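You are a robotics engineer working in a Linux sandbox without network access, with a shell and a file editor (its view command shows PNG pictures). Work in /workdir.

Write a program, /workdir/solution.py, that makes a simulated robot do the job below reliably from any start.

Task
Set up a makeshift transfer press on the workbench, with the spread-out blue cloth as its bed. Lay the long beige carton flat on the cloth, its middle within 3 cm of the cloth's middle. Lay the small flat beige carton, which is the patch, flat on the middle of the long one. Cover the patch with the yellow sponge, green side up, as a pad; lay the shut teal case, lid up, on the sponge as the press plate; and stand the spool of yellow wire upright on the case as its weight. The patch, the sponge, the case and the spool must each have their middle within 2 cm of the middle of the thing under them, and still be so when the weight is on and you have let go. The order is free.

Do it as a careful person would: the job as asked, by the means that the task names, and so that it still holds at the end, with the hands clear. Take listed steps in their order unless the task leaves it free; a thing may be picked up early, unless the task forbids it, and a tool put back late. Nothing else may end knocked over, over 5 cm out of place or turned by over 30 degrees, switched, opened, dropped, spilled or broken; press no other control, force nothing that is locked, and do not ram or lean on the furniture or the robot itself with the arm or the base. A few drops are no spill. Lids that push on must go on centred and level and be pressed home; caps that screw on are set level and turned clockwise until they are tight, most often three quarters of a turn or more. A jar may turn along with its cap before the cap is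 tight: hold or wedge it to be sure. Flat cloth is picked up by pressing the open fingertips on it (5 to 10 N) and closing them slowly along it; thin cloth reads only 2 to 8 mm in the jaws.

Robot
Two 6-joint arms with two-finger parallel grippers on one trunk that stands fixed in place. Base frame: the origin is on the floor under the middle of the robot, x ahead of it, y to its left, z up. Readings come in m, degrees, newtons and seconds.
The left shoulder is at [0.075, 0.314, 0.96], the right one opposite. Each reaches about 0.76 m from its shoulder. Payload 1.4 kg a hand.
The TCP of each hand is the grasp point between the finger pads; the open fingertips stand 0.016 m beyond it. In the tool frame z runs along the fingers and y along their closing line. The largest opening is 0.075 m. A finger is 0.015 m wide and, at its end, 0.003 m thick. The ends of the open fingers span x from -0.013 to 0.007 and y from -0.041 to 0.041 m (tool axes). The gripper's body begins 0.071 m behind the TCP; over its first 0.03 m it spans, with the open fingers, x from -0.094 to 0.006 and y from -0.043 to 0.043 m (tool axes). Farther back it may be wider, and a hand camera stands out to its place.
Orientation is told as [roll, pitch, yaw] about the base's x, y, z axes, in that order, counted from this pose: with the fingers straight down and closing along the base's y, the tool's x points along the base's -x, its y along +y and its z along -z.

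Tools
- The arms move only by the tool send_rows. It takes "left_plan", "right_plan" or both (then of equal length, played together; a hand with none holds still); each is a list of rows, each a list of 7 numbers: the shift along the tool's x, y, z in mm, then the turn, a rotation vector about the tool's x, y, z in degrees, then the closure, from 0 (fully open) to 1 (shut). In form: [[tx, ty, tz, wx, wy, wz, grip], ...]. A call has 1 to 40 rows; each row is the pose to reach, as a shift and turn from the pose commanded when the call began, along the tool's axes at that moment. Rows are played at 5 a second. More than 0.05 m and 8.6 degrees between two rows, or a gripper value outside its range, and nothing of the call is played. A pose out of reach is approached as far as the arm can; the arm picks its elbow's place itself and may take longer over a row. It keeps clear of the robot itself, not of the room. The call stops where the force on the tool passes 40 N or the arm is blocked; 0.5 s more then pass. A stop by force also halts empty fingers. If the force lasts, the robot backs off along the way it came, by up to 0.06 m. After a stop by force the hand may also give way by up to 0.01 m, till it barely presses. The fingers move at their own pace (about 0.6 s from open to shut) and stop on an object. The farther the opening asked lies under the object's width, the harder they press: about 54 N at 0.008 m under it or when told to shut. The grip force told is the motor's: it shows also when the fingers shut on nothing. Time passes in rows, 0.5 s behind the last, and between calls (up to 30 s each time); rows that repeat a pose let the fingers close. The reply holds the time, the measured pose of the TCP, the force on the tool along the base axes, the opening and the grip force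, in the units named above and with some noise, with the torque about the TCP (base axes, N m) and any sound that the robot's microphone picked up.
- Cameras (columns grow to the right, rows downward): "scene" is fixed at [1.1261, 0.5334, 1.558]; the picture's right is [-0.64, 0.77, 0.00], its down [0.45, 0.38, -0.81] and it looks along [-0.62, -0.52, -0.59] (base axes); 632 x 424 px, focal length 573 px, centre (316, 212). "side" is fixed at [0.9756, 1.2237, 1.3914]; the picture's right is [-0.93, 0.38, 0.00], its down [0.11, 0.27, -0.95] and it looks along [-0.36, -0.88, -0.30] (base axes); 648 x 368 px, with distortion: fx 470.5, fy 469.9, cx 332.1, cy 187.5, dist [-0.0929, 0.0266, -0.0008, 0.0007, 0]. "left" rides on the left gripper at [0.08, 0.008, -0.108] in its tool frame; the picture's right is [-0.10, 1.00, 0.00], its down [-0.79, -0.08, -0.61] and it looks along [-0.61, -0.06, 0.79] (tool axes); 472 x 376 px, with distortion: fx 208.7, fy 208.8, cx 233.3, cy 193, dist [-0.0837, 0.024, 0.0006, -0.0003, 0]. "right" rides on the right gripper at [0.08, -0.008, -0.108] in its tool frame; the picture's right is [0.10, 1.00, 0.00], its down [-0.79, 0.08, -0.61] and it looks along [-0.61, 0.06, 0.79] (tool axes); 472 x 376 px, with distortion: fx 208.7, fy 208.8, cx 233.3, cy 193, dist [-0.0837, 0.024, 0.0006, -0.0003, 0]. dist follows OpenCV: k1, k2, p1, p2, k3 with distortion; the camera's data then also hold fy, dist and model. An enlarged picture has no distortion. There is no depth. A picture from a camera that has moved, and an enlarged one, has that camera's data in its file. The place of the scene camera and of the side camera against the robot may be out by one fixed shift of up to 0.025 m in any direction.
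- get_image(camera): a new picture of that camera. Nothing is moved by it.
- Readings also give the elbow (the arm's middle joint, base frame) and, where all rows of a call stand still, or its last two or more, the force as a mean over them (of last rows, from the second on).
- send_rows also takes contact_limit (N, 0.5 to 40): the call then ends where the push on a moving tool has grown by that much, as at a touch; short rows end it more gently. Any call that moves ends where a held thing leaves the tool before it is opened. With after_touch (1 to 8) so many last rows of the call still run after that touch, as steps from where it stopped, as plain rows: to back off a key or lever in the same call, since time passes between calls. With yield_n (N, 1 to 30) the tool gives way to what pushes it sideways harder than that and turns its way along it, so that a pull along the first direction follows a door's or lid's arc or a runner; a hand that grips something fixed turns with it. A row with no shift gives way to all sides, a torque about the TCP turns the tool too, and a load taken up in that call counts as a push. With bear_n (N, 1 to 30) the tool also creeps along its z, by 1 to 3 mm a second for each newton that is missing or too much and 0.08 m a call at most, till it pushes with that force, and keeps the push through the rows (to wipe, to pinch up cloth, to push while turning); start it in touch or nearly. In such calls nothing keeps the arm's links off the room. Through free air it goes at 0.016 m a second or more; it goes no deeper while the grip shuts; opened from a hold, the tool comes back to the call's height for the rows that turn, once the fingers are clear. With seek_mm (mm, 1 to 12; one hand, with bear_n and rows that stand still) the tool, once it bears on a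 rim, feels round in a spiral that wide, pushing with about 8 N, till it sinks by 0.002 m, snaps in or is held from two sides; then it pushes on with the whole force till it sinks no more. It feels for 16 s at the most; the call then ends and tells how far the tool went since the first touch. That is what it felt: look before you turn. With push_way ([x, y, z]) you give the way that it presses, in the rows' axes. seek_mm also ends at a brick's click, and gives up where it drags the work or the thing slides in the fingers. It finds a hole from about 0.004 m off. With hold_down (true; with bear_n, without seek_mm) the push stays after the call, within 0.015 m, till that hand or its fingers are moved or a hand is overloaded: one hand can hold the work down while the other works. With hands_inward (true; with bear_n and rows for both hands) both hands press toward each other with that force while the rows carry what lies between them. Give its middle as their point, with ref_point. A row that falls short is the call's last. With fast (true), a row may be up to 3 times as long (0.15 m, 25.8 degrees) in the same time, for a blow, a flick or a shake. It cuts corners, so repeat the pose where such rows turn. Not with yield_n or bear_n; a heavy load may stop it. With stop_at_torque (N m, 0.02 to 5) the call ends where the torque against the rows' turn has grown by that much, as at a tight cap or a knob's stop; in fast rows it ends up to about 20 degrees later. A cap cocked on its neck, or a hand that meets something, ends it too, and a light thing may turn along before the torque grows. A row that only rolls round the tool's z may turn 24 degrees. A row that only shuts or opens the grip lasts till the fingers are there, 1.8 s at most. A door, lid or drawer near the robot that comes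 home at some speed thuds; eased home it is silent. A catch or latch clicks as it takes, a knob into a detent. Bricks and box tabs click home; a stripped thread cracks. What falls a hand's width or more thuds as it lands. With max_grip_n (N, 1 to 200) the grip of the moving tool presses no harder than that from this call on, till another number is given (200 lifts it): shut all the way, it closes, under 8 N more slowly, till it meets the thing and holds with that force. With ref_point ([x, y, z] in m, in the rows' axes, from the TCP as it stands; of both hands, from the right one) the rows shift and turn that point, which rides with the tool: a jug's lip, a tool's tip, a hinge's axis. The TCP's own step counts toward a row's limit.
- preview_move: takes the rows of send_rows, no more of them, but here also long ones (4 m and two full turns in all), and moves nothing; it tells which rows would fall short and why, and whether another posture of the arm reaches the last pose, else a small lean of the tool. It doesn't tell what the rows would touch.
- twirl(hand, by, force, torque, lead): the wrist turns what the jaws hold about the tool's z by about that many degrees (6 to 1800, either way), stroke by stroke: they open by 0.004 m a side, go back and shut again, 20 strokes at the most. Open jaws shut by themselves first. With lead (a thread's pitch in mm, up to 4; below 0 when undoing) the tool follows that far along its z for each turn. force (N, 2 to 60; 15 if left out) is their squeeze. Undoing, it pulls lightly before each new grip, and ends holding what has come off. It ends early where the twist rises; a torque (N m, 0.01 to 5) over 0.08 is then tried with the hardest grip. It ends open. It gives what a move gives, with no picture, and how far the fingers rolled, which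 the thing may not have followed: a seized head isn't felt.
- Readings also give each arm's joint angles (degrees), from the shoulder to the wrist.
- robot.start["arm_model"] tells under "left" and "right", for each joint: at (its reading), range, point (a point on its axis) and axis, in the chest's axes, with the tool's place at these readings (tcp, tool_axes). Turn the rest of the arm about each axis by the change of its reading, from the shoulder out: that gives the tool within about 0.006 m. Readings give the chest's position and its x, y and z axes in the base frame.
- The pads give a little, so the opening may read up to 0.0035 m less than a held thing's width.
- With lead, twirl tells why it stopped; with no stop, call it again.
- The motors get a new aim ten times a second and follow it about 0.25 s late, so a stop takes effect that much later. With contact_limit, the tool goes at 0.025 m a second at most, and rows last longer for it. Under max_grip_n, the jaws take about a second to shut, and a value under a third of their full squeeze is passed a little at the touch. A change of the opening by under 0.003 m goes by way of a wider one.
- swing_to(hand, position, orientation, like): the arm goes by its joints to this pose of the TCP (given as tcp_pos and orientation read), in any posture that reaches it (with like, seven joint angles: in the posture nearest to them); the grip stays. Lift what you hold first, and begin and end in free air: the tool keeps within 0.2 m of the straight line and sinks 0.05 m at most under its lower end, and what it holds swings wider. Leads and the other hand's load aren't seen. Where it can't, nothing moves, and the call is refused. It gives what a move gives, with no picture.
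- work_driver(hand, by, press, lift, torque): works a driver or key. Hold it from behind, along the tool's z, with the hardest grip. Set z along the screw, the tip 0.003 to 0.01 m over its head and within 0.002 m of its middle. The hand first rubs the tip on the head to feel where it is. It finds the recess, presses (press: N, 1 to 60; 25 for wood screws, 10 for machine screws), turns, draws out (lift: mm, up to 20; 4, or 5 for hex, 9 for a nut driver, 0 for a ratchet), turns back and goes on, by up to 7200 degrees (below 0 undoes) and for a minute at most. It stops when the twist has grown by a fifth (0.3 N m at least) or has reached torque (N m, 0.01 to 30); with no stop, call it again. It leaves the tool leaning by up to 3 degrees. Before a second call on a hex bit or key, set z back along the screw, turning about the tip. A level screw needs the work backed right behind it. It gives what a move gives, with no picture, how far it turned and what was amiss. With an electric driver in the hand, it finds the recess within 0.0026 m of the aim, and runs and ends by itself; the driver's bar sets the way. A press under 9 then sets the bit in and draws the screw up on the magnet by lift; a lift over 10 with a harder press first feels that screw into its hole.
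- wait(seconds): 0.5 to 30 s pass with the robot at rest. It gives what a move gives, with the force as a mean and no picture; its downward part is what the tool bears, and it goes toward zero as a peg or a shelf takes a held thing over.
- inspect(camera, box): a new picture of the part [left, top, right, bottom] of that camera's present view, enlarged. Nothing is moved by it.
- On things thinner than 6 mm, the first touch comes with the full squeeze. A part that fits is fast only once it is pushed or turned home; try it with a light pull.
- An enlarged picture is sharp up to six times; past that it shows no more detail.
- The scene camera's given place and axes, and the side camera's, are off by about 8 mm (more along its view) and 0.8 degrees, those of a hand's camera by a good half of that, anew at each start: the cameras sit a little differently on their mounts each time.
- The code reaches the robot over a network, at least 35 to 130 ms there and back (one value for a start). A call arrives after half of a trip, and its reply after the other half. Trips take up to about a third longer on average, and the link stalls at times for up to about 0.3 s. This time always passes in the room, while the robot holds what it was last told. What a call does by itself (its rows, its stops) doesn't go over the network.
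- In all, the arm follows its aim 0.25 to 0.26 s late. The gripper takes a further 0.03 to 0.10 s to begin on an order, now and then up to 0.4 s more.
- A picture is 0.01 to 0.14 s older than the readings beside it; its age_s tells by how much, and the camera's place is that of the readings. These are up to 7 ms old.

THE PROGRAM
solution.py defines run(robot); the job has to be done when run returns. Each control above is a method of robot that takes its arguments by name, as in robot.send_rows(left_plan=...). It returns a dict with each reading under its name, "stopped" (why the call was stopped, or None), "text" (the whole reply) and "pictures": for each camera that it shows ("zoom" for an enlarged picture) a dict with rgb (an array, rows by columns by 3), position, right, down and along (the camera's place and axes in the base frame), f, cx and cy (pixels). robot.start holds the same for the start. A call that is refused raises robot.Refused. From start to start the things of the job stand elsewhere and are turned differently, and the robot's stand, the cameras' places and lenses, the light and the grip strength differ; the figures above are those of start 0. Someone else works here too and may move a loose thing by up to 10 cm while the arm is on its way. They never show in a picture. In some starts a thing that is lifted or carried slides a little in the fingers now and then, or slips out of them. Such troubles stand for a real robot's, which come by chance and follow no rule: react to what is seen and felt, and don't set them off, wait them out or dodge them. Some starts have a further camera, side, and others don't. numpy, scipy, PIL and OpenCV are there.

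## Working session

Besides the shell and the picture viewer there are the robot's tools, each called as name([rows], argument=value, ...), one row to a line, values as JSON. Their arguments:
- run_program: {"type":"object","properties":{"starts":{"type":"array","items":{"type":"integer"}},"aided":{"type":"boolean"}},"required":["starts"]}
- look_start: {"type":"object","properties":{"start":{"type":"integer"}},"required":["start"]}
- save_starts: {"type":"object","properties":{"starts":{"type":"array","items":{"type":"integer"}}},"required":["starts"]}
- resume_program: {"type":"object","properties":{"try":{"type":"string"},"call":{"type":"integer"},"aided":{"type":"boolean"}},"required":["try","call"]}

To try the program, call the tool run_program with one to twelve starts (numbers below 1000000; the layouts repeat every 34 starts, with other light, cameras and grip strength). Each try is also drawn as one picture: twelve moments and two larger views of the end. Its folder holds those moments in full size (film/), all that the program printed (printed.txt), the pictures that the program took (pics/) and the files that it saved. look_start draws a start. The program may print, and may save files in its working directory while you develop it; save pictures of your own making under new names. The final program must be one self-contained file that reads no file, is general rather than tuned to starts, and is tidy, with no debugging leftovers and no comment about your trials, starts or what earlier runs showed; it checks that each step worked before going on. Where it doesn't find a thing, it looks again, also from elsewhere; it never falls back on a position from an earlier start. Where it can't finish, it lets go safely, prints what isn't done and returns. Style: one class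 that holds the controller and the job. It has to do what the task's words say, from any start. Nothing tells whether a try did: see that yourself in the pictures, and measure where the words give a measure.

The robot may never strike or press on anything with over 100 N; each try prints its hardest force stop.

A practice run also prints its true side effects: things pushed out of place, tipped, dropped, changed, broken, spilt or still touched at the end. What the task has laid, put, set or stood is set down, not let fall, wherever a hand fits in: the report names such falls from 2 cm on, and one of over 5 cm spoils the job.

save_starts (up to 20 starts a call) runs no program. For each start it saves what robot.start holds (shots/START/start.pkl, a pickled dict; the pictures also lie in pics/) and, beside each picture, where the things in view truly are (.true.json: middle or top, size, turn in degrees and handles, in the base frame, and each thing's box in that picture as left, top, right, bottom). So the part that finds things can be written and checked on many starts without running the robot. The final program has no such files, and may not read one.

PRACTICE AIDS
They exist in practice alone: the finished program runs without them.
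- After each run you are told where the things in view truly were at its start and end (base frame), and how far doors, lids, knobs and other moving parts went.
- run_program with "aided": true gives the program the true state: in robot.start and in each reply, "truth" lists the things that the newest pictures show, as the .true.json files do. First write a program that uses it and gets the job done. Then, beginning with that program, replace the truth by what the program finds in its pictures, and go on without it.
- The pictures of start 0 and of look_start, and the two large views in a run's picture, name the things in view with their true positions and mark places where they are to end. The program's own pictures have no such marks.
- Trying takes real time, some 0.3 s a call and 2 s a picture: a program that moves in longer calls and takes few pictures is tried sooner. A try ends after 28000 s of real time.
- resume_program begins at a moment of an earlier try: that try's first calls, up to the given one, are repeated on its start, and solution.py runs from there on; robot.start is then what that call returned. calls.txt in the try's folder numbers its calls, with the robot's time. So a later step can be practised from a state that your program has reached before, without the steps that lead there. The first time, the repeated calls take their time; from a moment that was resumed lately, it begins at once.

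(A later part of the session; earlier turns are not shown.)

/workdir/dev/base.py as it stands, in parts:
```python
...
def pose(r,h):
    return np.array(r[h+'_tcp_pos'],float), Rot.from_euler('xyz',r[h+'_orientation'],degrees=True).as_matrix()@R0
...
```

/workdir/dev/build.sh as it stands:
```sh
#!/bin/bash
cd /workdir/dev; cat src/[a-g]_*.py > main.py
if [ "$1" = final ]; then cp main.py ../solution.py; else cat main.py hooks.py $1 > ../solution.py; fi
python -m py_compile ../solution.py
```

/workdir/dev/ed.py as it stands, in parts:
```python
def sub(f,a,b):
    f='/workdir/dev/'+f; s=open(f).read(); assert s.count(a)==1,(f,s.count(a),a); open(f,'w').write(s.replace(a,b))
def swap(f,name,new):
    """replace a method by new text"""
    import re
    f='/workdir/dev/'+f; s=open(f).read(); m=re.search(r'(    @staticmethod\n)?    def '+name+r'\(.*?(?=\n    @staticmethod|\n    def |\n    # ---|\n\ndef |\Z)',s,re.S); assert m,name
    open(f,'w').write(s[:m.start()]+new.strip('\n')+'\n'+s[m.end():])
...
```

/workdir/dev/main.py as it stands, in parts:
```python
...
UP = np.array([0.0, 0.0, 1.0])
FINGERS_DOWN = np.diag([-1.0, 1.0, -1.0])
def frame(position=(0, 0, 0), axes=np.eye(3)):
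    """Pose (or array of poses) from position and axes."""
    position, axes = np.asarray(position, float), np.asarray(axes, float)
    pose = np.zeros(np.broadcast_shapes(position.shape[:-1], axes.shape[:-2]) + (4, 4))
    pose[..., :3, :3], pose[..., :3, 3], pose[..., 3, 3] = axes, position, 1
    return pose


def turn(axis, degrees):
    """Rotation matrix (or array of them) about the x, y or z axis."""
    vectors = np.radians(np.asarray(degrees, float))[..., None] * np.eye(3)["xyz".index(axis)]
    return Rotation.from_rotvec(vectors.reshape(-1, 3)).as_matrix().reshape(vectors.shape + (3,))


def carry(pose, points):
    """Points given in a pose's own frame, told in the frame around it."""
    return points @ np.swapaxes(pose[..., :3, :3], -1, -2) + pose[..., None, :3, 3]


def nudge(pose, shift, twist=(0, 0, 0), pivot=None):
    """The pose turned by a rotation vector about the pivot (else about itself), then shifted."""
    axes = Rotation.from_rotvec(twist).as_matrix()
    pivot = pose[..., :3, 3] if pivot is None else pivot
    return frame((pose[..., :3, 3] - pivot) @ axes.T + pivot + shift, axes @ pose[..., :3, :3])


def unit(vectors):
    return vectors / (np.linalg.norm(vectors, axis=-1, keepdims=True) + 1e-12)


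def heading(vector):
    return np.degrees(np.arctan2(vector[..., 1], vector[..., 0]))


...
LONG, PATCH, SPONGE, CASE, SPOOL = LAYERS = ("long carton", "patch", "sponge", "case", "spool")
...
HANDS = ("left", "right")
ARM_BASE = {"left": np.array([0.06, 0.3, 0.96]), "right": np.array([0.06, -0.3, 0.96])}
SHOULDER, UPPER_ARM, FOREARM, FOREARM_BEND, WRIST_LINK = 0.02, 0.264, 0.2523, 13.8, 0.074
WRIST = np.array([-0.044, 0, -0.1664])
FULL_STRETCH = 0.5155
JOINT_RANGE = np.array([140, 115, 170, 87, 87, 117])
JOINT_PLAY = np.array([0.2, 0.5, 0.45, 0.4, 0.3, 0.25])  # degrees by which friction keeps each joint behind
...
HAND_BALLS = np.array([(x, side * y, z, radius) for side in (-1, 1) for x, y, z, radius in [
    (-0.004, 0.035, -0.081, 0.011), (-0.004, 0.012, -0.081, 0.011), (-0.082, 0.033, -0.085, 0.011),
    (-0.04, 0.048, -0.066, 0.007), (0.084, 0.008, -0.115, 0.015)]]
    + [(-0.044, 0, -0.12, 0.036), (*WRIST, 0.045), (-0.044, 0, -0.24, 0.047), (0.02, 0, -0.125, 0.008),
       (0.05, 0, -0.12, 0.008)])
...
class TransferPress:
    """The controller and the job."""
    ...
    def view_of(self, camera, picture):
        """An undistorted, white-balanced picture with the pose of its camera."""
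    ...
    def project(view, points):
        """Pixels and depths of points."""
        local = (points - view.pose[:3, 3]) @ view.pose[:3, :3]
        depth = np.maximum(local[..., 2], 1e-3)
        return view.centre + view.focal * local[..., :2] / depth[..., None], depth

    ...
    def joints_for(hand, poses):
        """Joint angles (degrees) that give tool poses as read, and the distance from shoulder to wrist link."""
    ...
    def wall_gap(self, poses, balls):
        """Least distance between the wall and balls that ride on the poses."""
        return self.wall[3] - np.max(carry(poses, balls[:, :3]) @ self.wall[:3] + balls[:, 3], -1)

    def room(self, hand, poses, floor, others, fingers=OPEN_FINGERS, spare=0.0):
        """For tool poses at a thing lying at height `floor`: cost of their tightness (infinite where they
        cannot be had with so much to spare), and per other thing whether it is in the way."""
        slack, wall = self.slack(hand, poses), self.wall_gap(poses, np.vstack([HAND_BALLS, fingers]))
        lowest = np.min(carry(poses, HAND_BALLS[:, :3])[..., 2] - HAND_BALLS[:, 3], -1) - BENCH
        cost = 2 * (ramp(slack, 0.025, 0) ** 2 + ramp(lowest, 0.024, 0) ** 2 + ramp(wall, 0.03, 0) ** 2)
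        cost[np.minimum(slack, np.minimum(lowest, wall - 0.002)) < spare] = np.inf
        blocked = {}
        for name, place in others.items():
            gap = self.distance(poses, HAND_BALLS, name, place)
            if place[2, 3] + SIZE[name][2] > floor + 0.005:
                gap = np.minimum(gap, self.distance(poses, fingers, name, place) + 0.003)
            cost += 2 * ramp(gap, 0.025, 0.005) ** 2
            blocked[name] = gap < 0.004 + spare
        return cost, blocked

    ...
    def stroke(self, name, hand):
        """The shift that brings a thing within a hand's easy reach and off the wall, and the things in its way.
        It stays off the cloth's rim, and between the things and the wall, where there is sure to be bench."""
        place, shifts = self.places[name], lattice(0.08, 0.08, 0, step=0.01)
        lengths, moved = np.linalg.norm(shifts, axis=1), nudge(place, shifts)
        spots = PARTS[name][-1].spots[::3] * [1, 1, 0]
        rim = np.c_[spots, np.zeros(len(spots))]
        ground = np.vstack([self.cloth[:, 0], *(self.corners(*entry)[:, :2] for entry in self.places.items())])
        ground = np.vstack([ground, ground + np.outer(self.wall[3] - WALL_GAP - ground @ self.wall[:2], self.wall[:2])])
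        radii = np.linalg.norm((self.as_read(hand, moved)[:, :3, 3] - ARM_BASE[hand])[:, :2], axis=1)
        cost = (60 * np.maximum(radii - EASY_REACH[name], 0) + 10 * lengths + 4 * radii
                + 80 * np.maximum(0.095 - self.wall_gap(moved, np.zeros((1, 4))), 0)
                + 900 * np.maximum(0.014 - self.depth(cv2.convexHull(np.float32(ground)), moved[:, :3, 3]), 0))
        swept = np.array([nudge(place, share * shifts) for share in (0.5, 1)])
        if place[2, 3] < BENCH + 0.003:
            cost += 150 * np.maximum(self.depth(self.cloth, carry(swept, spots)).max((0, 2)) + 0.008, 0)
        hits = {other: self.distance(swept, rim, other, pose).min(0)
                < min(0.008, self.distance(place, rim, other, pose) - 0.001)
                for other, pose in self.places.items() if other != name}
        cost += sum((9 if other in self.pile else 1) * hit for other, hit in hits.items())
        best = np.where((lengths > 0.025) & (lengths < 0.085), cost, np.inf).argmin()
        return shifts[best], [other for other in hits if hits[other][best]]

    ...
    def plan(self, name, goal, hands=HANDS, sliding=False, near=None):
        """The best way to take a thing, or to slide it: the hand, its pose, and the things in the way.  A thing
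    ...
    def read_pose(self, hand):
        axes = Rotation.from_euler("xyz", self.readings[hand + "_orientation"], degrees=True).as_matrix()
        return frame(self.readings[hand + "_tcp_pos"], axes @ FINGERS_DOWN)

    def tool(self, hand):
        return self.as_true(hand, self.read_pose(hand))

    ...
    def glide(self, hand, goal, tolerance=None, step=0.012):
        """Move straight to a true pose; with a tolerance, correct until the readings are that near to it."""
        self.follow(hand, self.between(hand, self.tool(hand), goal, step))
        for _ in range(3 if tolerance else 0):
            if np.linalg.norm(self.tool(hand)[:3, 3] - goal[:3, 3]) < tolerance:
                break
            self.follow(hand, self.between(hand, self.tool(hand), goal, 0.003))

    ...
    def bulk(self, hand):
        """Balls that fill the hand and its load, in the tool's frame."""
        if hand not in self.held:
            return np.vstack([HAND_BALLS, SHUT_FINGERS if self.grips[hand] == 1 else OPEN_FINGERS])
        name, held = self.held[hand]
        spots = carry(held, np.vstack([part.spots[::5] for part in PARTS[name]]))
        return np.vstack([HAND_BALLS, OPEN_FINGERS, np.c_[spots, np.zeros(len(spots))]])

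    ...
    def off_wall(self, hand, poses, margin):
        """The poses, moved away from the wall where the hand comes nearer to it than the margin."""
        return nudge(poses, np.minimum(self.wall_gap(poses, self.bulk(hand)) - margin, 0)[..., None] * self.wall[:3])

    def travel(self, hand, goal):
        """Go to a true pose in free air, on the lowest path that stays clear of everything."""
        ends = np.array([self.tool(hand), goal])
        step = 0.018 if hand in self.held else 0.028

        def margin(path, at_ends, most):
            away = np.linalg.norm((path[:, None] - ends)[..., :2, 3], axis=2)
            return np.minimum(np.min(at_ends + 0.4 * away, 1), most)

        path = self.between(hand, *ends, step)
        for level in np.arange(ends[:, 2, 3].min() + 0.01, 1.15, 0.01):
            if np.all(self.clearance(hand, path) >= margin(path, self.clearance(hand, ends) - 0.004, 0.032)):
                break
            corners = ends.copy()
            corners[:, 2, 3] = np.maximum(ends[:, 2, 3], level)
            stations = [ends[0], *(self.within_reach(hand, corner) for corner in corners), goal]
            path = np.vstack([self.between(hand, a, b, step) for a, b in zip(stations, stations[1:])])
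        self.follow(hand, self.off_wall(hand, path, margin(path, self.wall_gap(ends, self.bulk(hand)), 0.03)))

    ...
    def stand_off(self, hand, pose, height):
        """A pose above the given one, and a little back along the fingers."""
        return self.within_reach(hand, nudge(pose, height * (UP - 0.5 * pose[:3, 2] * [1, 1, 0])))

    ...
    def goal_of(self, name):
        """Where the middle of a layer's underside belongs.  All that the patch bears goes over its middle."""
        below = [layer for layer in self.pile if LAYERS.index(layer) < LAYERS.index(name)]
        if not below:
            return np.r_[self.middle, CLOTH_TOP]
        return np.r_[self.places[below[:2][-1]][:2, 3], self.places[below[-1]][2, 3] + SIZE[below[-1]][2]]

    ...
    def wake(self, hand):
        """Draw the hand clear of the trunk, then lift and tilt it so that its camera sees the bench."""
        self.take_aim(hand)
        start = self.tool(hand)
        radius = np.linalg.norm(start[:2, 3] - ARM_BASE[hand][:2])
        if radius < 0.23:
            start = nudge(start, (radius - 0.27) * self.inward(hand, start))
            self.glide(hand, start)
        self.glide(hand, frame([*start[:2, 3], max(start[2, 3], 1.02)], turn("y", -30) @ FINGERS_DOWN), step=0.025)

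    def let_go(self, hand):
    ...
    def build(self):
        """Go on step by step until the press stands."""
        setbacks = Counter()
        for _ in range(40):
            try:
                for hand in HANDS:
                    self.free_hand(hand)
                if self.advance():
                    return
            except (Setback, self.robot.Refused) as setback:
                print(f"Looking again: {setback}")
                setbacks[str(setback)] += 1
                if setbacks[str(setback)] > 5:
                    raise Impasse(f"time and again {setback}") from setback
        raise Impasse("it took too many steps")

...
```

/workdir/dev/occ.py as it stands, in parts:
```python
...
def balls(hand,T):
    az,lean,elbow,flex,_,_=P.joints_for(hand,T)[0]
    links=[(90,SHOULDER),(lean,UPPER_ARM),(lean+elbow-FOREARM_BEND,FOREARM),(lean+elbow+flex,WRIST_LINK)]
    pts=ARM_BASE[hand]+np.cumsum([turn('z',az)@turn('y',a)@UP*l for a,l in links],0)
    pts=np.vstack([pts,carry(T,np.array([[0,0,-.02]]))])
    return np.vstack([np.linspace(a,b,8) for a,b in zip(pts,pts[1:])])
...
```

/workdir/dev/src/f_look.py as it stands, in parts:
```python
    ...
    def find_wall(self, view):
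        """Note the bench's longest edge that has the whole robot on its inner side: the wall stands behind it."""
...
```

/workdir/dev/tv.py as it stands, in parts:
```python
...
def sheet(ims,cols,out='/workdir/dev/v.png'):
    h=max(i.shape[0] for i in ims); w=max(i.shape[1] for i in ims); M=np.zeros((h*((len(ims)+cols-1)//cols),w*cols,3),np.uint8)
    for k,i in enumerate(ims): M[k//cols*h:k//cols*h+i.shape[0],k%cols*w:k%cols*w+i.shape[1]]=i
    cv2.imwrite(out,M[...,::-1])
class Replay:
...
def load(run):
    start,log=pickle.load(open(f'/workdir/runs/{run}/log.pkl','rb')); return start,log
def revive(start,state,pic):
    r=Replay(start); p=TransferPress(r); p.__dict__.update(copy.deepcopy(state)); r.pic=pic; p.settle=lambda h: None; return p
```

View /workdir/runs/036_start213/film.png

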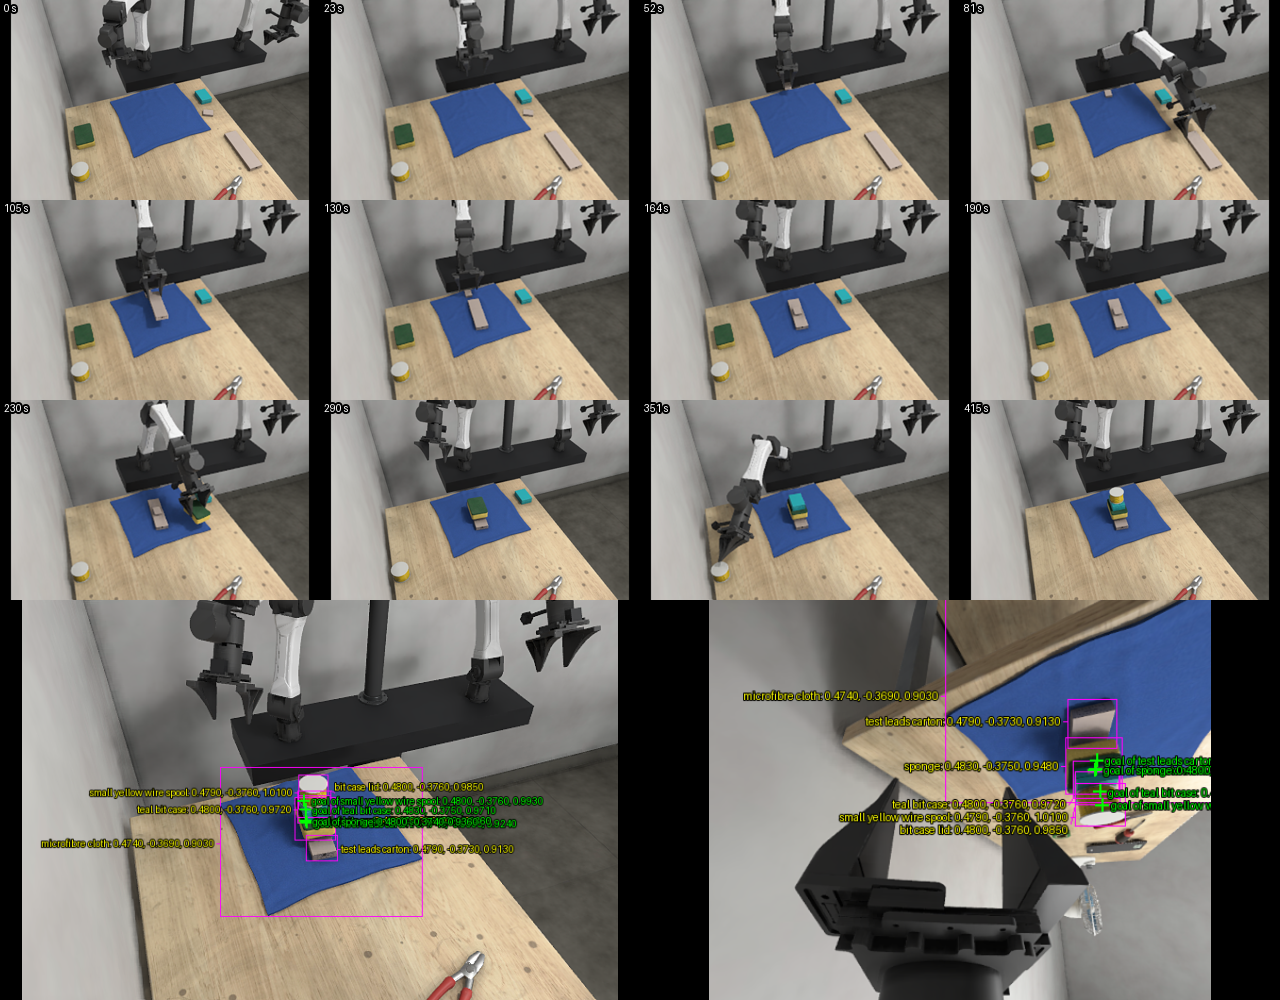

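```bash
cd /workdir; grep "leant" runs/015_start5/verbose.txt runs/027_start54/verbose.txt | cut -c1-400; sed -n 1,8p runs/036_start240/calls.txt | cut -c1-300; cat dev/tv.py; python - <<'E'
import pickle,numpy as np
for r in ('036_start213','036_start240'):
    start,log=pickle.load(open(f'/workdir/runs/{r}/log.pkl','rb'))
    print(r,{k:v for k,v in start.items() if k.startswith('right_')})
    print(log[-1][-1]['wall'], [ (t['name'],t.get('centre')) for t in start['truth']])
E
```

```text
runs/015_start5/verbose.txt:[110]    !! send_rows stopped in row 24 (right hand): the arm was blocked (forearm on something outside); the commanded pose is now the measured one ['clock: 213.8', "right joints allow a turn about the tool's z of: [120.0, -110.0]", 'the right forearm leant on something, up to 13 N', 'stops so far: 1', 'stopped in row 24 (right hand): the arm was blocked (forearm on so
runs/015_start5/verbose.txt:[146]    !! send_rows stopped in row 24 (right hand): the arm was blocked (forearm on something outside); the commanded pose is now the measured one ['clock: 270.5', "right joints allow a turn about the tool's z of: [130.0, -110.0]", 'the right forearm leant on something, up to 16 N', 'stops so far: 2', 'stopped in row 24 (right hand): the arm was blocked (forearm on so
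runs/015_start5/verbose.txt:[184]    !! send_rows stopped in row 24 (right hand): the arm was blocked (forearm on something outside); the commanded pose is now the measured one ['clock: 328.9', "right joints allow a turn about the tool's z of: [130.0, -110.0]", 'the right forearm leant on something, up to 14 N', 'stops so far: 3', 'stopped in row 24 (right hand): the arm was blocked (forearm on so
runs/015_start5/verbose.txt:[223]    !! send_rows stopped in row 24 (right hand): the arm was blocked (forearm on something outside); the commanded pose is now the measured one ['clock: 394.2', "right joints allow a turn about the tool's z of: [130.0, -110.0]", 'the right forearm leant on something, up to 14 N', 'stops so far: 4', 'stopped in row 24 (right hand): the arm was blocked (forearm on so
runs/015_start5/verbose.txt:[264]    !! send_rows stopped in row 24 (right hand): the arm was blocked (forearm on something outside); the commanded pose is now the measured one ['clock: 461.9', "right joints allow a turn about the tool's z of: [130.0, -110.0]", 'the right forearm leant on something, up to 19 N', 'stops so far: 5', 'stopped in row 24 (right hand): the arm was blocked (forearm on so
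runs/015_start5/verbose.txt:[304]    !! send_rows stopped in row 24 (right hand): the arm was blocked (forearm on something outside); the commanded pose is now the measured one ['clock: 532.1', "right joints allow a turn about the tool's z of: [130.0, -110.0]", 'the right forearm leant on something, up to 19 N', 'stops so far: 6', 'stopped in row 24 (right hand): the arm was blocked (forearm on so
runs/015_start5/verbose.txt:[325]    !! send_rows stopped in row 11 (left hand): the arm was blocked (forearm on something outside); the commanded pose is now the measured one ['clock: 572.0', 'left hand out of reach, approached as far as the arm can: row 11 (row 11: joint 1 at its end (1 is at the shoulder); short by 0.038 m and 5.0 degrees)', "left joints allow a turn about the tool's z of: [110
runs/015_start5/verbose.txt:[360]    !! send_rows stopped in row 24 (right hand): the arm was blocked (hand on something outside); the commanded pose is now the measured one ['clock: 633.0', "right joints allow a turn about the tool's z of: [120.0, -110.0]", 'the right forearm leant on something, up to 12 N', 'stops so far: 8', 'stopped in row 24 (right hand): the arm was blocked (hand on somethin
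runs/015_start5/verbose.txt:[395]    !! send_rows stopped in row 24 (right hand): the arm was blocked (forearm on something outside); the commanded pose is now the measured one ['clock: 688.0', "right joints allow a turn about the tool's z of: [130.0, -110.0]", 'the right forearm leant on something, up to 15 N', 'stops so far: 9', 'stopped in row 24 (right hand): the arm was blocked (forearm on so
runs/015_start5/verbose.txt:[437]    !! send_rows stopped in row 24 (right hand): the arm was blocked (forearm on something outside); the commanded pose is now the measured one ['clock: 741.9', "right joints allow a turn about the tool's z of: [130.0, -110.0]", 'the right forearm leant on something, up to 11 N', 'stops so far: 10', 'stopped in row 24 (right hand): the arm was blocked (forearm on s
runs/015_start5/verbose.txt:[480]    !! send_rows stopped in row 24 (right hand): the arm was blocked (forearm on something outside); the commanded pose is now the measured one ['clock: 796.2', "right joints allow a turn about the tool's z of: [130.0, -110.0]", 'the right forearm leant on something, up to 16 N', 'stops so far: 11', 'stopped in row 24 (right hand): the arm was blocked (forearm on s
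runs/015_start5/verbose.txt:[523]    !! send_rows stopped in row 24 (right hand): the arm was blocked (forearm on something outside); the commanded pose is now the measured one ['clock: 851.8', "right joints allow a turn about the tool's z of: [130.0, -110.0]", 'the right forearm leant on something, up to 14 N', 'stops so far: 12', 'stopped in row 24 (right hand): the arm was blocked (forearm on s
runs/015_start5/verbose.txt:[568]    !! send_rows stopped in row 24 (right hand): the arm was blocked (forearm on something outside); the commanded pose is now the measured one ['clock: 901.6', "right joints allow a turn about the tool's z of: [120.0, -110.0]", 'the right forearm leant on something, up to 12 N', 'stops so far: 13', 'stopped in row 24 (right hand): the arm was blocked (forearm on s
runs/015_start5/verbose.txt:[612]    !! send_rows stopped in row 24 (right hand): the arm was blocked (forearm on something outside); the commanded pose is now the measured one ['clock: 951.2', "right joints allow a turn about the tool's z of: [120.0, -110.0]", 'the right forearm leant on something, up to 13 N', 'stops so far: 14', 'stopped in row 24 (right hand): the arm was blocked (forearm on s
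runs/015_start5/verbose.txt:[658]    !! send_rows stopped in row 24 (right hand): the arm was blocked (forearm on something outside); the commanded pose is now the measured one ['clock: 1007.1', "right joints allow a turn about the tool's z of: [120.0, -110.0]", 'the right forearm leant on something, up to 10 N', 'stops so far: 15', 'stopped in row 24 (right hand): the arm was blocked (forearm on 
runs/015_start5/verbose.txt:[714]    !! send_rows stopped in row 24 (right hand): the arm was blocked (forearm on something outside); the commanded pose is now the measured one ['clock: 1091.6', "right joints allow a turn about the tool's z of: [120.0, -110.0]", 'the right forearm leant on something, up to 17 N', 'stops so far: 17, the hardest at 40 N', 'stopped in row 24 (right hand): the arm was
runs/015_start5/verbose.txt:[750]    !! send_rows stopped in row 24 (right hand): the arm was blocked (forearm on something outside); the commanded pose is now the measured one ['clock: 1148.0', "right joints allow a turn about the tool's z of: [130.0, -110.0]", 'the right forearm leant on something, up to 11 N', 'stops so far: 18, the hardest at 40 N', 'stopped in row 24 (right hand): the arm was
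runs/015_start5/verbose.txt:[788]    !! send_rows stopped in row 24 (right hand): the arm was blocked (hand on something outside); the commanded pose is now the measured one ['clock: 1207.5', "right joints allow a turn about the tool's z of: [130.0, -110.0]", 'the right forearm leant on something, up to 13 N', 'stops so far: 19, the hardest at 40 N', 'stopped in row 24 (right hand): the arm was bl
runs/015_start5/verbose.txt:[829]    !! send_rows stopped in row 24 (right hand): the arm was blocked (forearm on something outside); the commanded pose is now the measured one ['clock: 1284.5', "right joints allow a turn about the tool's z of: [130.0, -110.0]", 'the right forearm leant on something, up to 19 N', 'stops so far: 20, the hardest at 40 N', 'stopped in row 24 (right hand): the arm was
runs/015_start5/verbose.txt:[868]    !! send_rows stopped in row 24 (right hand): the arm was blocked (hand on something outside); the commanded pose is now the measured one ['clock: 1359.2', "right joints allow a turn about the tool's z of: [130.0, -110.0]", 'the right forearm leant on something, up to 13 N', 'stops so far: 21, the hardest at 40 N', 'stopped in row 24 (right hand): the arm was bl
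runs/015_start5/verbose.txt:[907]    !! send_rows stopped in row 24 (right hand): the arm was blocked (forearm on something outside); the commanded pose is now the measured one ['clock: 1433.5', "right joints allow a turn about the tool's z of: [130.0, -110.0]", 'the right forearm leant on something, up to 18 N', 'stops so far: 22, the hardest at 40 N', 'stopped in row 24 (right hand): the arm was
runs/015_start5/verbose.txt:[946]    !! send_rows stopped in row 24 (right hand): the arm was blocked (forearm on something outside); the commanded pose is now the measured one ['clock: 1509.0', "right joints allow a turn about the tool's z of: [120.0, -110.0]", 'the right forearm leant on something, up to 11 N', 'stops so far: 23, the hardest at 40 N', 'stopped in row 24 (right hand): the arm was
runs/015_start5/verbose.txt:[985]    !! send_rows stopped in row 24 (right hand): the arm was blocked (forearm on something outside); the commanded pose is now the measured one ['clock: 1584.3', "right joints allow a turn about the tool's z of: [130.0, -110.0]", 'the right forearm leant on something, up to 15 N', 'stops so far: 24, the hardest at 40 N', 'stopped in row 24 (right hand): the arm was
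runs/015_start5/verbose.txt:[1025]    !! send_rows stopped in row 24 (right hand): the arm was blocked (hand on something outside); the commanded pose is now the measured one ['clock: 1661.0', "right joints allow a turn about the tool's z of: [130.0, -110.0]", 'the right forearm leant on something, up to 14 N', 'stops so far: 25, the hardest at 40 N', 'stopped in row 24 (right hand): the arm was b
runs/027_start54/verbose.txt:[56]    !! send_rows stopped in row 14 (right hand): the arm was blocked (forearm on something outside); the commanded pose is now the measured one ['clock: 489.5', "right joints allow a turn about the tool's z of: [40.0, -190.0]", 'the right forearm leant on something, up to 15 N', 'stops so far: 1', 'stopped in row 14 (right hand): the arm was blocked (forearm on som
1 0.9 s swing_to
2 3.3 s send_rows
3 4.1 s swing_to
4 6.2 s send_rows
5 6.9 s swing_to
6 8.1 s send_rows
7 11.5 s send_rows
8 11.6 s get_image
import pickle,sys,glob,time,copy,numpy as np
np.set_printoptions(precision=2,suppress=True,linewidth=200)
from main import *
TN={LONG:'test leads carton',PATCH:'bits carton',SPONGE:'sponge',CASE:'teal bit case',SPOOL:'small yellow wire spool'}
def true_poses(truth):
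    T={t['name']:t for t in truth}; B={}
    for k,n in TN.items():
        if n not in T: continue
        t=T[n]; c=np.array(t['centre'],float)
        if k==SPONGE:
            C=np.array(t['corners']); e=max((C[1]-C[0],C[2]-C[1]),key=lambda e:np.hypot(*e[:2])); yaw=heading(e); c[2]-=.016
        else: yaw=t['yaw']+90; c[2]=t['foot_top_z'][0]
        B[k]=frame(c,turn('z',yaw))
    return B
def draw(p,view,poses,screens=(),z=2):
    im=cv2.resize(view.rgb.astype(np.uint8),None,fx=z,fy=z,interpolation=cv2.INTER_CUBIC)
    for n,T in poses.items():
        oth=[(q,poses[o]) for o in poses if o!=n for q in PARTS[o]]
        for e in p.edges(view,n,T,[*screens,*oth]):
            nr,off,st=p.find_edges(view,e,.001); px=p.project(view,e.points)[0]
            for a,s,o in zip(px,st,off): cv2.circle(im,tuple(int(round(((v+.5)*z-.5)*8)) for v in a),10,(0,255,0) if s>.25 else (255,0,0),-1,cv2.LINE_AA,3)
    return im
def sheet(ims,cols,out='/workdir/dev/v.png'):
    h=max(i.shape[0] for i in ims); w=max(i.shape[1] for i in ims); M=np.zeros((h*((len(ims)+cols-1)//cols),w*cols,3),np.uint8)
    for k,i in enumerate(ims): M[k//cols*h:k//cols*h+i.shape[0],k%cols*w:k%cols*w+i.shape[1]]=i
    cv2.imwrite(out,M[...,::-1])
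class Replay:
    class Refused(Exception): pass
    def __init__(s,start): s.start=start; s.pic=None
    def get_image(s,**k): return {'pictures':s.pic}
    def inspect(s,camera,box):
        if 'zoom' in s.pic: return {'pictures':s.pic}
        q=dict(s.pic[camera]); z=q['rgb'].shape[1]/(box[2]-box[0]); q['rgb']=cv2.resize(q['rgb'][box[1]:box[3],box[0]:box[2]],None,fx=z,fy=z,interpolation=cv2.INTER_CUBIC)
        q['f']*=z; q['cx']=(q['cx']-box[0])*z; q['cy']=(q['cy']-box[1])*z; return {'pictures':{'zoom':q}}
def load(run):
    start,log=pickle.load(open(f'/workdir/runs/{run}/log.pkl','rb')); return start,log
def revive(start,state,pic):
    r=Replay(start); p=TransferPress(r); p.__dict__.update(copy.deepcopy(state)); r.pic=pic; p.settle=lambda h: None; return p
036_start213 {'right_tcp_pos': [0.2366, -0.4631, 1.0343], 'right_orientation': [-0.4, 0.1, -0.3], 'right_contact_force': [-0.4, -0.3, -0.8], 'right_torque': [-0.05, 0.01, 0.01], 'right_finger_gap': 0.0749, 'right_grip_force': 0.2, 'right_joint angles': [-36.2, 1.4, 0.0, 90.7, 87.7, 90.4, -35.9], 'right_elbow': [0.0838, -0.3172, 1.2232]}
[-0.01162665 -1.00003834  0.          0.71964675] [('test leads carton', [0.758, -0.146, 0.908]), ('microfibre cloth', [0.474, -0.369, 0.903]), ('bits carton', [0.543, -0.17, 0.906]), ('sponge', [0.503, -0.675, 0.916]), ('teal bit case', [0.447, -0.145, 0.908]), ('small yellow wire spool', [0.662, -0.707, 0.92]), ('bit case lid', [0.447, -0.145, 0.921])]
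036_start240 {'right_tcp_pos': [0.2369, -0.4627, 1.0346], 'right_orientation': [-0.5, 0.0, -0.3], 'right_contact_force': [0.4, -0.2, -0.1], 'right_torque': [-0.01, 0.0, -0.03], 'right_finger_gap': 0.075, 'right_grip_force': 0.0, 'right_joint angles': [-36.2, 1.3, 0.0, 90.8, 87.6, 90.4, -35.9], 'right_elbow': [0.0826, -0.3138, 1.2254]}
[-0.02922831 -0.99984055  0.          0.54874245] [('test leads carton', [0.685, 0.03, 0.908]), ('microfibre cloth', [0.474, -0.169, 0.903]), ('bits carton', [0.559, 0.043, 0.906]), ('sponge', [0.405, -0.496, 0.916]), ('teal bit case', [0.463, 0.055, 0.908]), ('small yellow wire spool', [0.717, -0.323, 0.92]), ('bit case lid', [0.463, 0.055, 0.921])]
```

```bash
cd /workdir/dev; cat > t15.py <<'E'
from tv import *
def link(p,hand,T):
    j=p.joints_for(hand,T)[0]; A=turn('z',j[0])@turn('y',j[1]+j[2]+j[3]); return frame(T[:3,:3]@WRIST+T[:3,3],A)
ims=[]
for run,calls in (('036_start213',[96]),('036_start240',[8]),('036_start219',None),('036_start225',None)):
    start,log=load(run)
    for kind,n,b,args,pic,truth,a in log:
        if kind=='survey' and 'scene' in pic:
            p=revive(start,a,pic); v=p.view_of('scene',pic['scene'])
            z=4; im=cv2.resize(np.clip(v.rgb*1.8,0,255).astype(np.uint8),None,fx=z,fy=z,interpolation=cv2.INTER_CUBIC)
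            for hand in HANDS:
                L=link(p,hand,p.read_pose(hand)); o=im.copy()
                for c,r,col in (((0,0,0),.045,(255,0,0)),((-.06,0,0),.04,(0,255,0)),((0,0,-.074),.047,(0,0,255)),((0,0,0),.002,(255,0,0)),((-.06,0,0),.002,(0,255,0)),((0,0,-.074),.002,(0,0,255))):
                    px,d=p.project(v,carry(L,np.array([c])))
                    cv2.circle(o,tuple(int(x) for x in (px[0]+.5)*z),int(r*v.focal/d[0]*z),col,1,cv2.LINE_AA)
                c=((p.project(v,L[None,:3,3])[0][0])*z).astype(int)
                if c[1]>20: ims.append(o[max(0,c[1]-200):c[1]+250,max(0,c[0]-230):c[0]+230])
            break
print(len(ims)); sheet(ims,3)
E
python t15.py
```

```text
2
```

View /workdir/dev/v.png

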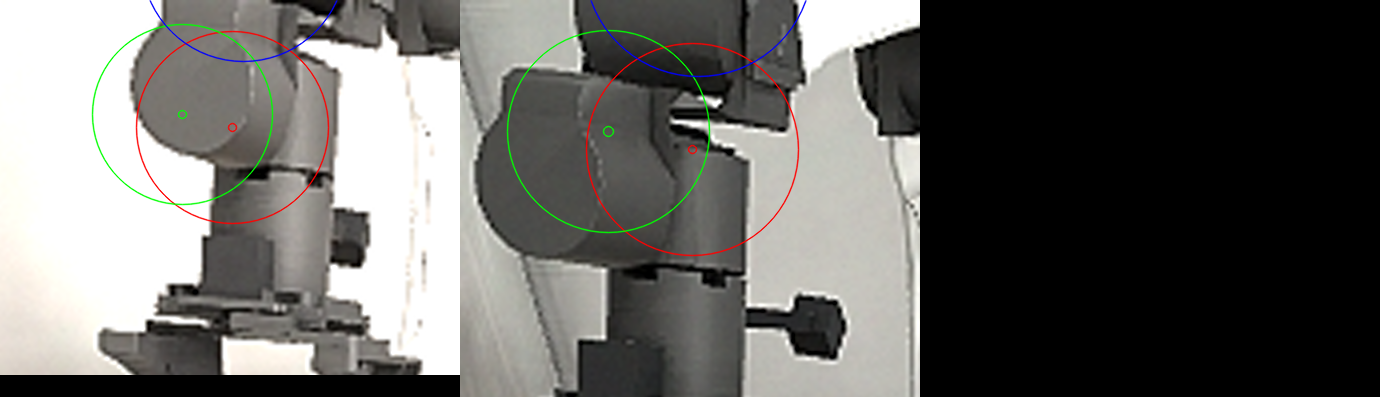

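```bash
cd /workdir/dev; cp -r src src_old4; cat ed.py tp.py; cat > t16.py <<'E'
from tv import *
for s in range(40):
    start=pickle.load(open(f'/workdir/shots/{s}/start.pkl','rb'))
    p=TransferPress(Replay(start)); p.find_wall(p.wholes['scene'])
    print(s,p.wall,[ (h,round(float(p.wall_gap(p.tool(h),p.bulk(h))),3), round(float(p.homes[h]))) for h in HANDS])
E
./build.sh; python t16.py
```

```text
def sub(f,a,b):
    f='/workdir/dev/'+f; s=open(f).read(); assert s.count(a)==1,(f,s.count(a),a); open(f,'w').write(s.replace(a,b))
def swap(f,name,new):
    """replace a method by new text"""
    import re
    f='/workdir/dev/'+f; s=open(f).read(); m=re.search(r'(    @staticmethod\n)?    def '+name+r'\(.*?(?=\n    @staticmethod|\n    def |\n    # ---|\n\ndef |\Z)',s,re.S); assert m,name
    open(f,'w').write(s[:m.start()]+new.strip('\n')+'\n'+s[m.end():])
A,B,C,D,E,F,G=['src/'+n+'.py' for n in 'a_geom b_things c_vision d_plan e_move f_look g_job'.split()]
from tv import *
for s in map(int,sys.argv[1:]) if sys.argv[1:] else range(34):
    st=pickle.load(open(f'/workdir/shots/{s}/start.pkl','rb')); r=Replay(st); r.pic=st['pictures']; p=TransferPress(r); p.survey()
    from lay import truth
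    T=truth(s); B=true_poses(T.values()); mid=np.array(T['microfibre cloth']['centre']); sh=np.r_[mid[:2]-p.middle,0]
    p.places=B; p.middle=mid[:2]; p.cloth=(p.cloth+sh[:2]).astype(np.float32); p.wall[3]+=sh@p.wall[:3]
    o=f'{s:2d} '; z=CLOTH_TOP; t=time.time()
    for n in LAYERS:
        goal=np.array([mid[0],mid[1],z]); o+=f'|{n[:4]} '
        for k in range(3):
            b=p.plan(n,goal) or p.plan(n,None,sliding=True)
            if b is None: o+='NONE '; break
            L=np.linalg.inv(B[n])@b.pose; tilt=np.degrees(np.arccos(-b.pose[2,2])); off=np.linalg.norm((L@[*PAD,1])[:2]); q=p.joints_for(b.hand,b.pose)[0]
            bl="".join("["+x[:4]+"]" for x in b.blockers)
            for x in b.blockers: B[x]=frame([mid[0]-.1,mid[1]-.12,CLOTH_TOP])
            if b.sliding: o+=f'SLIDE({b.stroke[0]*100:.0f},{b.stroke[1]*100:.0f} t{tilt:.0f} r{q[5]:.0f} s{q[4]:.0f} o{off*1000:.0f} lead{(b.pose@[0.002,0,.016,1]-B[n][:,3])[:3]@unit(b.stroke)*1000:.0f} w{p.wall_gap(b.pose,np.vstack([HAND_BALLS,SHUT_FINGERS]))*1000:.0f}){bl} '; B[n]=nudge(B[n],b.stroke); continue
            on=p.settings(b.hand,n,p.clamped(n,np.linalg.inv(L))[None],goal,{k:v for k,v in B.items() if k!=n})[1][0]
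            o+=f'{b.hand[0]}{tilt:.0f} o{off*1000:.0f}{"" if on<3.9 else f" on{on:.0f}"}{bl}'; break
        B[n]=frame(goal,turn('z',heading(goal-ARM_BASE[b.hand if b else 'right']))); z+=SIZE[n][2]; p.pile.append(n)
    print(o,f'{time.time()-t:.1f}')
0 [ 0.7  -0.71  0.    0.74] [('left', 0.822, 48), ('right', 0.136, 0)]
1 [-0.01 -1.    0.    0.43] [('left', 0.672, 0), ('right', 0.073, 0)]
2 [ 0.01 -1.    0.    0.54] [('left', 0.767, 0), ('right', 0.008, -42)]
3 [ 0.01 -1.    0.    0.45] [('left', 0.676, 0), ('right', 0.08, 0)]
4 [ 0.71 -0.7   0.    0.81] [('left', 0.628, 0), ('right', 0.207, 0)]
5 [-0.01 -1.    0.    0.45] [('left', 0.684, 0), ('right', 0.083, 0)]
6 [-0.   -1.    0.    0.47] [('left', 0.706, 0), ('right', 0.11, 0)]
7 [ 0.01 -1.    0.    0.47] [('left', 0.701, 0), ('right', 0.1, 0)]
8 [-0.   -1.    0.    0.43] [('left', 0.665, 0), ('right', 0.062, -1)]
9 [ 0.02 -1.    0.    0.76] [('left', 0.98, 0), ('right', 0.22, -43)]
10 [ 0.02 -1.    0.    0.44] [('left', 0.664, 0), ('right', 0.067, 0)]
11 [ 0.02 -1.    0.    0.4 ] [('left', 0.63, 0), ('right', 0.031, 0)]
12 [-0.01 -1.    0.    0.45] [('left', 0.691, 0), ('right', 0.086, 0)]
13 [-0.   -1.    0.    0.46] [('left', 0.698, 0), ('right', 0.095, 0)]
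14 [ 0.01 -1.    0.    0.46] [('left', 0.688, 0), ('right', 0.09, 0)]
15 [ 0.01 -1.    0.    0.45] [('left', 0.668, 4), ('right', 0.073, -1)]
16 [-0.01 -1.    0.    0.44] [('left', 0.679, 0), ('right', 0.077, 0)]
17 [ 0.   -1.    0.    0.45] [('left', 0.679, 0), ('right', 0.075, -1)]
18 [-0.01 -1.    0.    0.46] [('left', 0.703, 0), ('right', 0.101, 0)]
19 [-0.   -1.    0.    0.45] [('left', 0.679, 0), ('right', 0.08, 0)]
20 [ 0.02 -1.    0.    0.45] [('left', 0.676, 1), ('right', 0.073, -1)]
21 [ 0.7  -0.71  0.    0.73] [('left', 0.623, 0), ('right', 0.132, 0)]
22 [ 0.02 -1.    0.    0.5 ] [('left', 0.723, 0), ('right', 0.125, -1)]
23 [-0.01 -1.    0.    0.43] [('left', 0.668, 0), ('right', 0.067, -1)]
24 [-0.   -1.    0.    0.47] [('left', 0.704, 0), ('right', 0.105, 0)]
25 [-0.03 -1.    0.    0.41] [('left', 0.658, 1), ('right', 0.061, 0)]
26 [-0.   -1.    0.    0.54] [('left', 0.776, 0), ('right', 0.013, -42)]
27 [-0.03 -1.    0.    0.44] [('left', 0.684, 0), ('right', 0.082, 0)]
28 [ 0.02 -1.    0.    0.5 ] [('left', 0.721, 0), ('right', 0.119, -1)]
29 [-0.01 -1.    0.    0.49] [('left', 0.724, 0), ('right', 0.126, 1)]
30 [ 0.69 -0.72  0.    0.79] [('left', 0.846, 43), ('right', 0.182, -1)]
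31 [ 0.   -1.    0.    0.45] [('left', 0.68, 0), ('right', 0.081, 0)]
32 [-0.01 -1.    0.    0.46] [('left', 0.693, 0), ('right', 0.095, 0)]
33 [-0.   -1.    0.    0.39] [('left', 0.627, 0), ('right', 0.03, 0)]
34 [ 0.7  -0.72  0.    0.76] [('left', 0.844, 48), ('right', 0.154, 0)]
35 [ 0.01 -1.    0.    0.46] [('left', 0.695, 0), ('right', 0.095, 0)]
36 [ 0.01 -1.    0.    0.55] [('left', 0.776, 0), ('right', 0.016, -43)]
37 [ 0.01 -1.    0.    0.47] [('left', 0.699, 0), ('right', 0.095, 0)]
38 [ 0.7  -0.71  0.    0.81] [('left', 0.638, 0), ('right', 0.207, 0)]
39 [ 0.02 -1.    0.    0.47] [('left', 0.693, 0), ('right', 0.094, 0)]
```

```bash
cd /workdir/dev; python tp.py > a.txt; python - <<'E'
from ed import *
sub(B,"""WRIST = np.array([-0.044, 0, -0.1664])
""","""WRIST = np.array([-0.044, 0, -0.1664])
WRIST_MOTOR = 0.075, 0.041  # how far it stands out from the wrist, in the arm's plane, and its radius
""")
swap(D,'wall_gap','''
    def wall_gap(self, hand, poses, balls):
        """Least distance of the wall from balls that ride on the tool poses, and from the wrist's motor."""
        wrist, (stand, radius) = poses[..., :3, :3] @ WRIST + poses[..., :3, 3], WRIST_MOTOR
        motor = wrist + stand * unit(np.cross(poses[..., :3, 2], np.cross(UP, wrist - ARM_BASE[hand])))
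        farthest = np.max(carry(poses, balls[:, :3]) @ self.wall[:3] + balls[:, 3], -1)
        return self.wall[3] - np.maximum(farthest, motor @ self.wall[:3] + radius)
''')
sub(D,"self.wall_gap(poses, np.vstack([HAND_BALLS, fingers]))","self.wall_gap(hand, poses, np.vstack([HAND_BALLS, fingers]))")
sub(D,"80 * np.maximum(0.095 - self.wall_gap(moved, np.zeros((1, 4))), 0)","80 * np.maximum(moved[:, :3, 3] @ self.wall[:3] - self.wall[3] + 0.095, 0)")
sub(E,"""        return nudge(poses, np.minimum(self.wall_gap(poses, self.bulk(hand)) - margin, 0)[..., None] * self.wall[:3])
""","""        gap = self.wall_gap(hand, poses, self.bulk(hand))
        return nudge(poses, np.minimum(gap - margin, 0)[..., None] * self.wall[:3])
""")
sub(E,"self.wall_gap(ends, self.bulk(hand))","self.wall_gap(hand, ends, self.bulk(hand))")
sub(G,"""        self.glide(hand, frame([*start[:2, 3], max(start[2, 3], 1.02)], turn("y", -30) @ FINGERS_DOWN), step=0.025)
""","""        lifted = frame([*start[:2, 3], max(start[2, 3], 1.02)], turn("y", -30) @ FINGERS_DOWN)
        self.glide(hand, self.off_wall(hand, lifted, 0.06), step=0.025)
""")
sub(G,"""        setbacks = Counter()
        for _""","""        setbacks = Counter()
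        self.find_wall(self.wholes["scene"])
        for _""")
sub('tp.py',"p.wall_gap(b.pose","p.wall_gap(b.hand,b.pose")
sub('t16.py',"p.wall_gap(p.tool(h)","p.wall_gap(h,p.tool(h)")
E
./build.sh; python tp.py > b.txt; diff <(sed 's/ [0-9.]*$//' a.txt) <(sed 's/ [0-9.]*$//' b.txt); echo; cat b.txt
```

```text
10c10
<  9 |long r52 o50|patc r32 o0|spon r42 o0|case r32 o0|spoo SLIDE(-4,6 t70 r-51 s-7 o5 lead-1 w40) r52 o0
---
>  9 |long r52 o50|patc r32 o0|spon r46 o0|case r32 o0|spoo SLIDE(-4,6 t70 r-51 s-7 o5 lead-1 w40) r52 o0

 0 |long l38 o0|patc l38 o0|spon SLIDE(-7,-3 t74 r69 s-4 o10 lead-16 w34) r54 o10[spoo]|case r42 o0|spoo l46 o0 0.5
 1 |long l52 o50|patc l38 o0|spon SLIDE(-2,5 t32 r-8 s-28 o17 lead-20 w28) r32 o0|case l42 o0|spoo r54 o0 0.5
 2 |long l54 o15|patc r42 o0|spon SLIDE(-2,4 t32 r-11 s-27 o17 lead-20 w29) r32 o0|case r32 o0|spoo r52 o0 0.6
 3 |long l49 o15|patc l38 o0|spon r32 o0|case l42 o0|spoo r52 o0 0.2
 4 |long l42 o0|patc l46 o0|spon r52 o0|case r38 o0|spoo SLIDE(-8,-2 t78 r-70 s9 o7 lead-0 w108) r54 o0 0.3
 5 |long SLIDE(-8,1 t66 r57 s-7 o65 lead58 w573) l49 o40|patc l49 o0|spon r42 o0|case l52 o0|spoo r56 o0 0.3
 6 |long l49 o0|patc l52 o0|spon r32 o0|case l42 o0|spoo r49 o0 0.2
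 7 |long l42 o0|patc l46 o0|spon SLIDE(-1,3 t32 r-4 s-15 o17 lead-20 w19) r32 o0|case l49 o0|spoo r42 o0 0.6
 8 |long l42 o15|patc l38 o0|spon r52 o0|case l42 o0|spoo r38 o0 0.2
 9 |long r52 o50|patc r32 o0|spon r46 o0|case r32 o0|spoo SLIDE(-4,6 t70 r-51 s-7 o5 lead-1 w40) r52 o0 0.2
10 |long SLIDE(-8,1 t66 r57 s-6 o65 lead58 w566)[patc] l49 o40|patc r38 o0|spon r42 o0|case l52 o0|spoo SLIDE(-7,-3 t78 r-69 s4 o7 lead-1 w111) r56 o0 0.4
11 |long l42 o15|patc l38 o0|spon r32 o0|case l42 o0|spoo r56 o0 0.2
12 |long l42 o15|patc l38 o0|spon r32 o0|case l42 o0|spoo r46 o0 0.2
13 |long l49 o0|patc l49 o0|spon r42 o0|case r49 o0|spoo r49 o0 0.2
14 |long l52 o50|patc l38 o0|spon r32 o0|case l42 o0|spoo r46 o0 0.2
15 |long SLIDE(-7,0 t65 r57 s21 o64 lead58 w529) l46 o40|patc l46 o0|spon r38 o0|case l49 o0|spoo r49 o0 0.3
16 |long l42 o0|patc l38 o0|spon SLIDE(-2,5 t32 r-8 s-28 o17 lead-20 w29) r32 o0[spoo]|case l42 o0|spoo r38 o0 0.7
17 |long l46 o15|patc l49 o0|spon r42 o0|case r49 o0|spoo r56 o0 0.2
18 |long SLIDE(-8,1 t65 r62 s12 o65 lead58 w549) l49 o40|patc l49 o0|spon SLIDE(-1,3 t32 r-9 s-13 o17 lead-20 w19) r32 o0|case r46 o0|spoo r52 o0 0.6
19 |long l46 o0|patc l38 o0|spon r32 o0|case l42 o0|spoo r38 o0 0.3
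20 |long l49 o50[case]|patc l52 o0|spon r42 o0|case r46 o0|spoo SLIDE(-3,6 t66 r-40 s-28 o5 lead-1 w34) r49 o0 0.2
21 |long l38 o0|patc l38 o0|spon r52 o0|case r42 o0|spoo SLIDE(-8,-2 t70 r-58 s10 o5 lead-1 w71) r52 o0 0.3
22 |long SLIDE(-6,6 t65 r-71 s6 o64 lead42 w489) l49 o50[case]|patc l49 o0|spon SLIDE(-2,5 t40 r-27 s-3 o16 lead-19 w10) r38 o0|case r32 o0|spoo r52 o0 0.6
23 |long l46 o30|patc l46 o0|spon r32 o0|case l49 o0|spoo r42 o0 0.2
24 |long l46 o30|patc l38 o0|spon r32 o0|case l42 o0|spoo r52 o0 0.2
25 |long l42 o0|patc l38 o0|spon r32 o0|case l42 o0|spoo r38 o0 0.2
26 |long SLIDE(-4,1 t65 r-51 s-32 o61 lead55 w596)[patc] l52 o30|patc r32 o0|spon r32 o0|case r32 o0|spoo r46 o0 0.5
27 |long l46 o30|patc l46 o0|spon SLIDE(-1,3 t32 r-6 s-28 o16 lead-19 w42) r32 o0|case l49 o0|spoo r42 o0 0.9
28 |long l42 o40|patc l46 o0|spon r32 o0|case l49 o0|spoo SLIDE(-7,0 t70 r-53 s-4 o5 lead-2 w53) r52 o0 0.4
29 |long SLIDE(-7,1 t68 r-61 s-16 o63 lead57 w605) l52 o40|patc l52 o0|spon r38 o0|case r42 o0|spoo r46 o0 0.4
30 |long l42 o0|patc r38 o0|spon r49 o0|case r38 o0|spoo SLIDE(-8,-1 t78 r-70 s7 o7 lead-1 w36) r56 o0 0.5
31 |long l49 o30|patc l38 o0|spon r32 o0|case l42 o0|spoo r52 o0 0.3
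32 |long l42 o15|patc l38 o0|spon r32 o0|case l42 o0|spoo r46 o0 0.3
33 |long l46 o40|patc l38 o0|spon SLIDE(-1,3 t40 r-5 s-20 o16 lead-19 w27) r32 o0|case l42 o0|spoo r56 o0 0.7
```

```bash
cd /workdir/dev; python - <<'E'
from ed import *
sub(B,"WRIST_MOTOR = 0.075, 0.041","WRIST_MOTOR = 0.075, 0.047")
E
./build.sh; python tp.py > b.txt; diff <(sed 's/ [0-9.]*$//' a.txt) <(sed 's/ [0-9.]*$//' b.txt); cat > t17.py <<'E'
from tv import *
start,log=load('036_start213')
for kind,n,b,args,pic,truth,a in log:
    if n in (96,99,107,115,121):
        p=revive(start,a,pic); h='right'
        print(n,kind,'gap now',p.wall_gap(h,p.tool(h),p.bulk(h)))
        pl=p.plan(SPONGE,p.goal_of(SPONGE)) or p.plan(SPONGE,None,sliding=True)
        print('   plan',pl.sliding,pl.pose[:3,3],heading(pl.pose[:3,2]),np.degrees(np.arccos(-pl.pose[2,2])),pl.cost,p.wall_gap(h,pl.pose,p.bulk(h)),p.wall_gap(h,p.stand_off(h,pl.pose,.04),p.bulk(h)))
E
python t17.py
```

```text
3c3
<  2 |long l54 o15|patc r42 o0|spon SLIDE(-2,4 t32 r-11 s-27 o17 lead-20 w29) r32 o0|case r32 o0|spoo r52 o0
---
>  2 |long l54 o15|patc r42 o0|spon SLIDE(-2,4 t32 r-11 s-27 o17 lead-20 w29) r38 o0|case r32 o0|spoo r52 o0
10c10
<  9 |long r52 o50|patc r32 o0|spon r42 o0|case r32 o0|spoo SLIDE(-4,6 t70 r-51 s-7 o5 lead-1 w40) r52 o0
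---
>  9 |long r52 o50|patc r32 o0|spon r52 o0|case r32 o0|spoo SLIDE(-4,6 t70 r-51 s-7 o5 lead-1 w40) r52 o0
16c16
< 15 |long SLIDE(-7,0 t65 r57 s21 o64 lead58 w529) l46 o40|patc l46 o0|spon r38 o0|case l49 o0|spoo r49 o0
---
> 15 |long SLIDE(-7,0 t65 r57 s21 o64 lead58 w524) l46 o40|patc l46 o0|spon r38 o0|case l49 o0|spoo r49 o0
96 survey gap now 0.2006913068586611
   plan False [ 0.51 -0.64  0.92] -8.270695595682298 48.99999998248889 2.595612253009509 0.010423852828272295 0.011460163910104404
99 look gap now -0.00561562675078997
   plan False [ 0.51 -0.64  0.92] -8.563589841080477 48.99999998299852 2.534640553270277 0.011053129058888667 0.012176863792979553
107 look gap now -0.0026089346854645257
   plan False [ 0.51 -0.64  0.92] -8.548625342424286 48.999999981508935 2.540231136532317 0.01099190382155213 0.012111105891668528
115 look gap now 6.440361718007548e-05
   plan False [ 0.51 -0.64  0.92] -8.610902118507665 48.999999979857364 2.5270917647231115 0.011129763323866615 0.012267614411599737
121 look gap now -0.006607762171807363
   plan False [ 0.51 -0.64  0.92] -8.7927943246305 48.999999979985475 2.490341932515393 0.011519945836784617 0.01271204955797256
```

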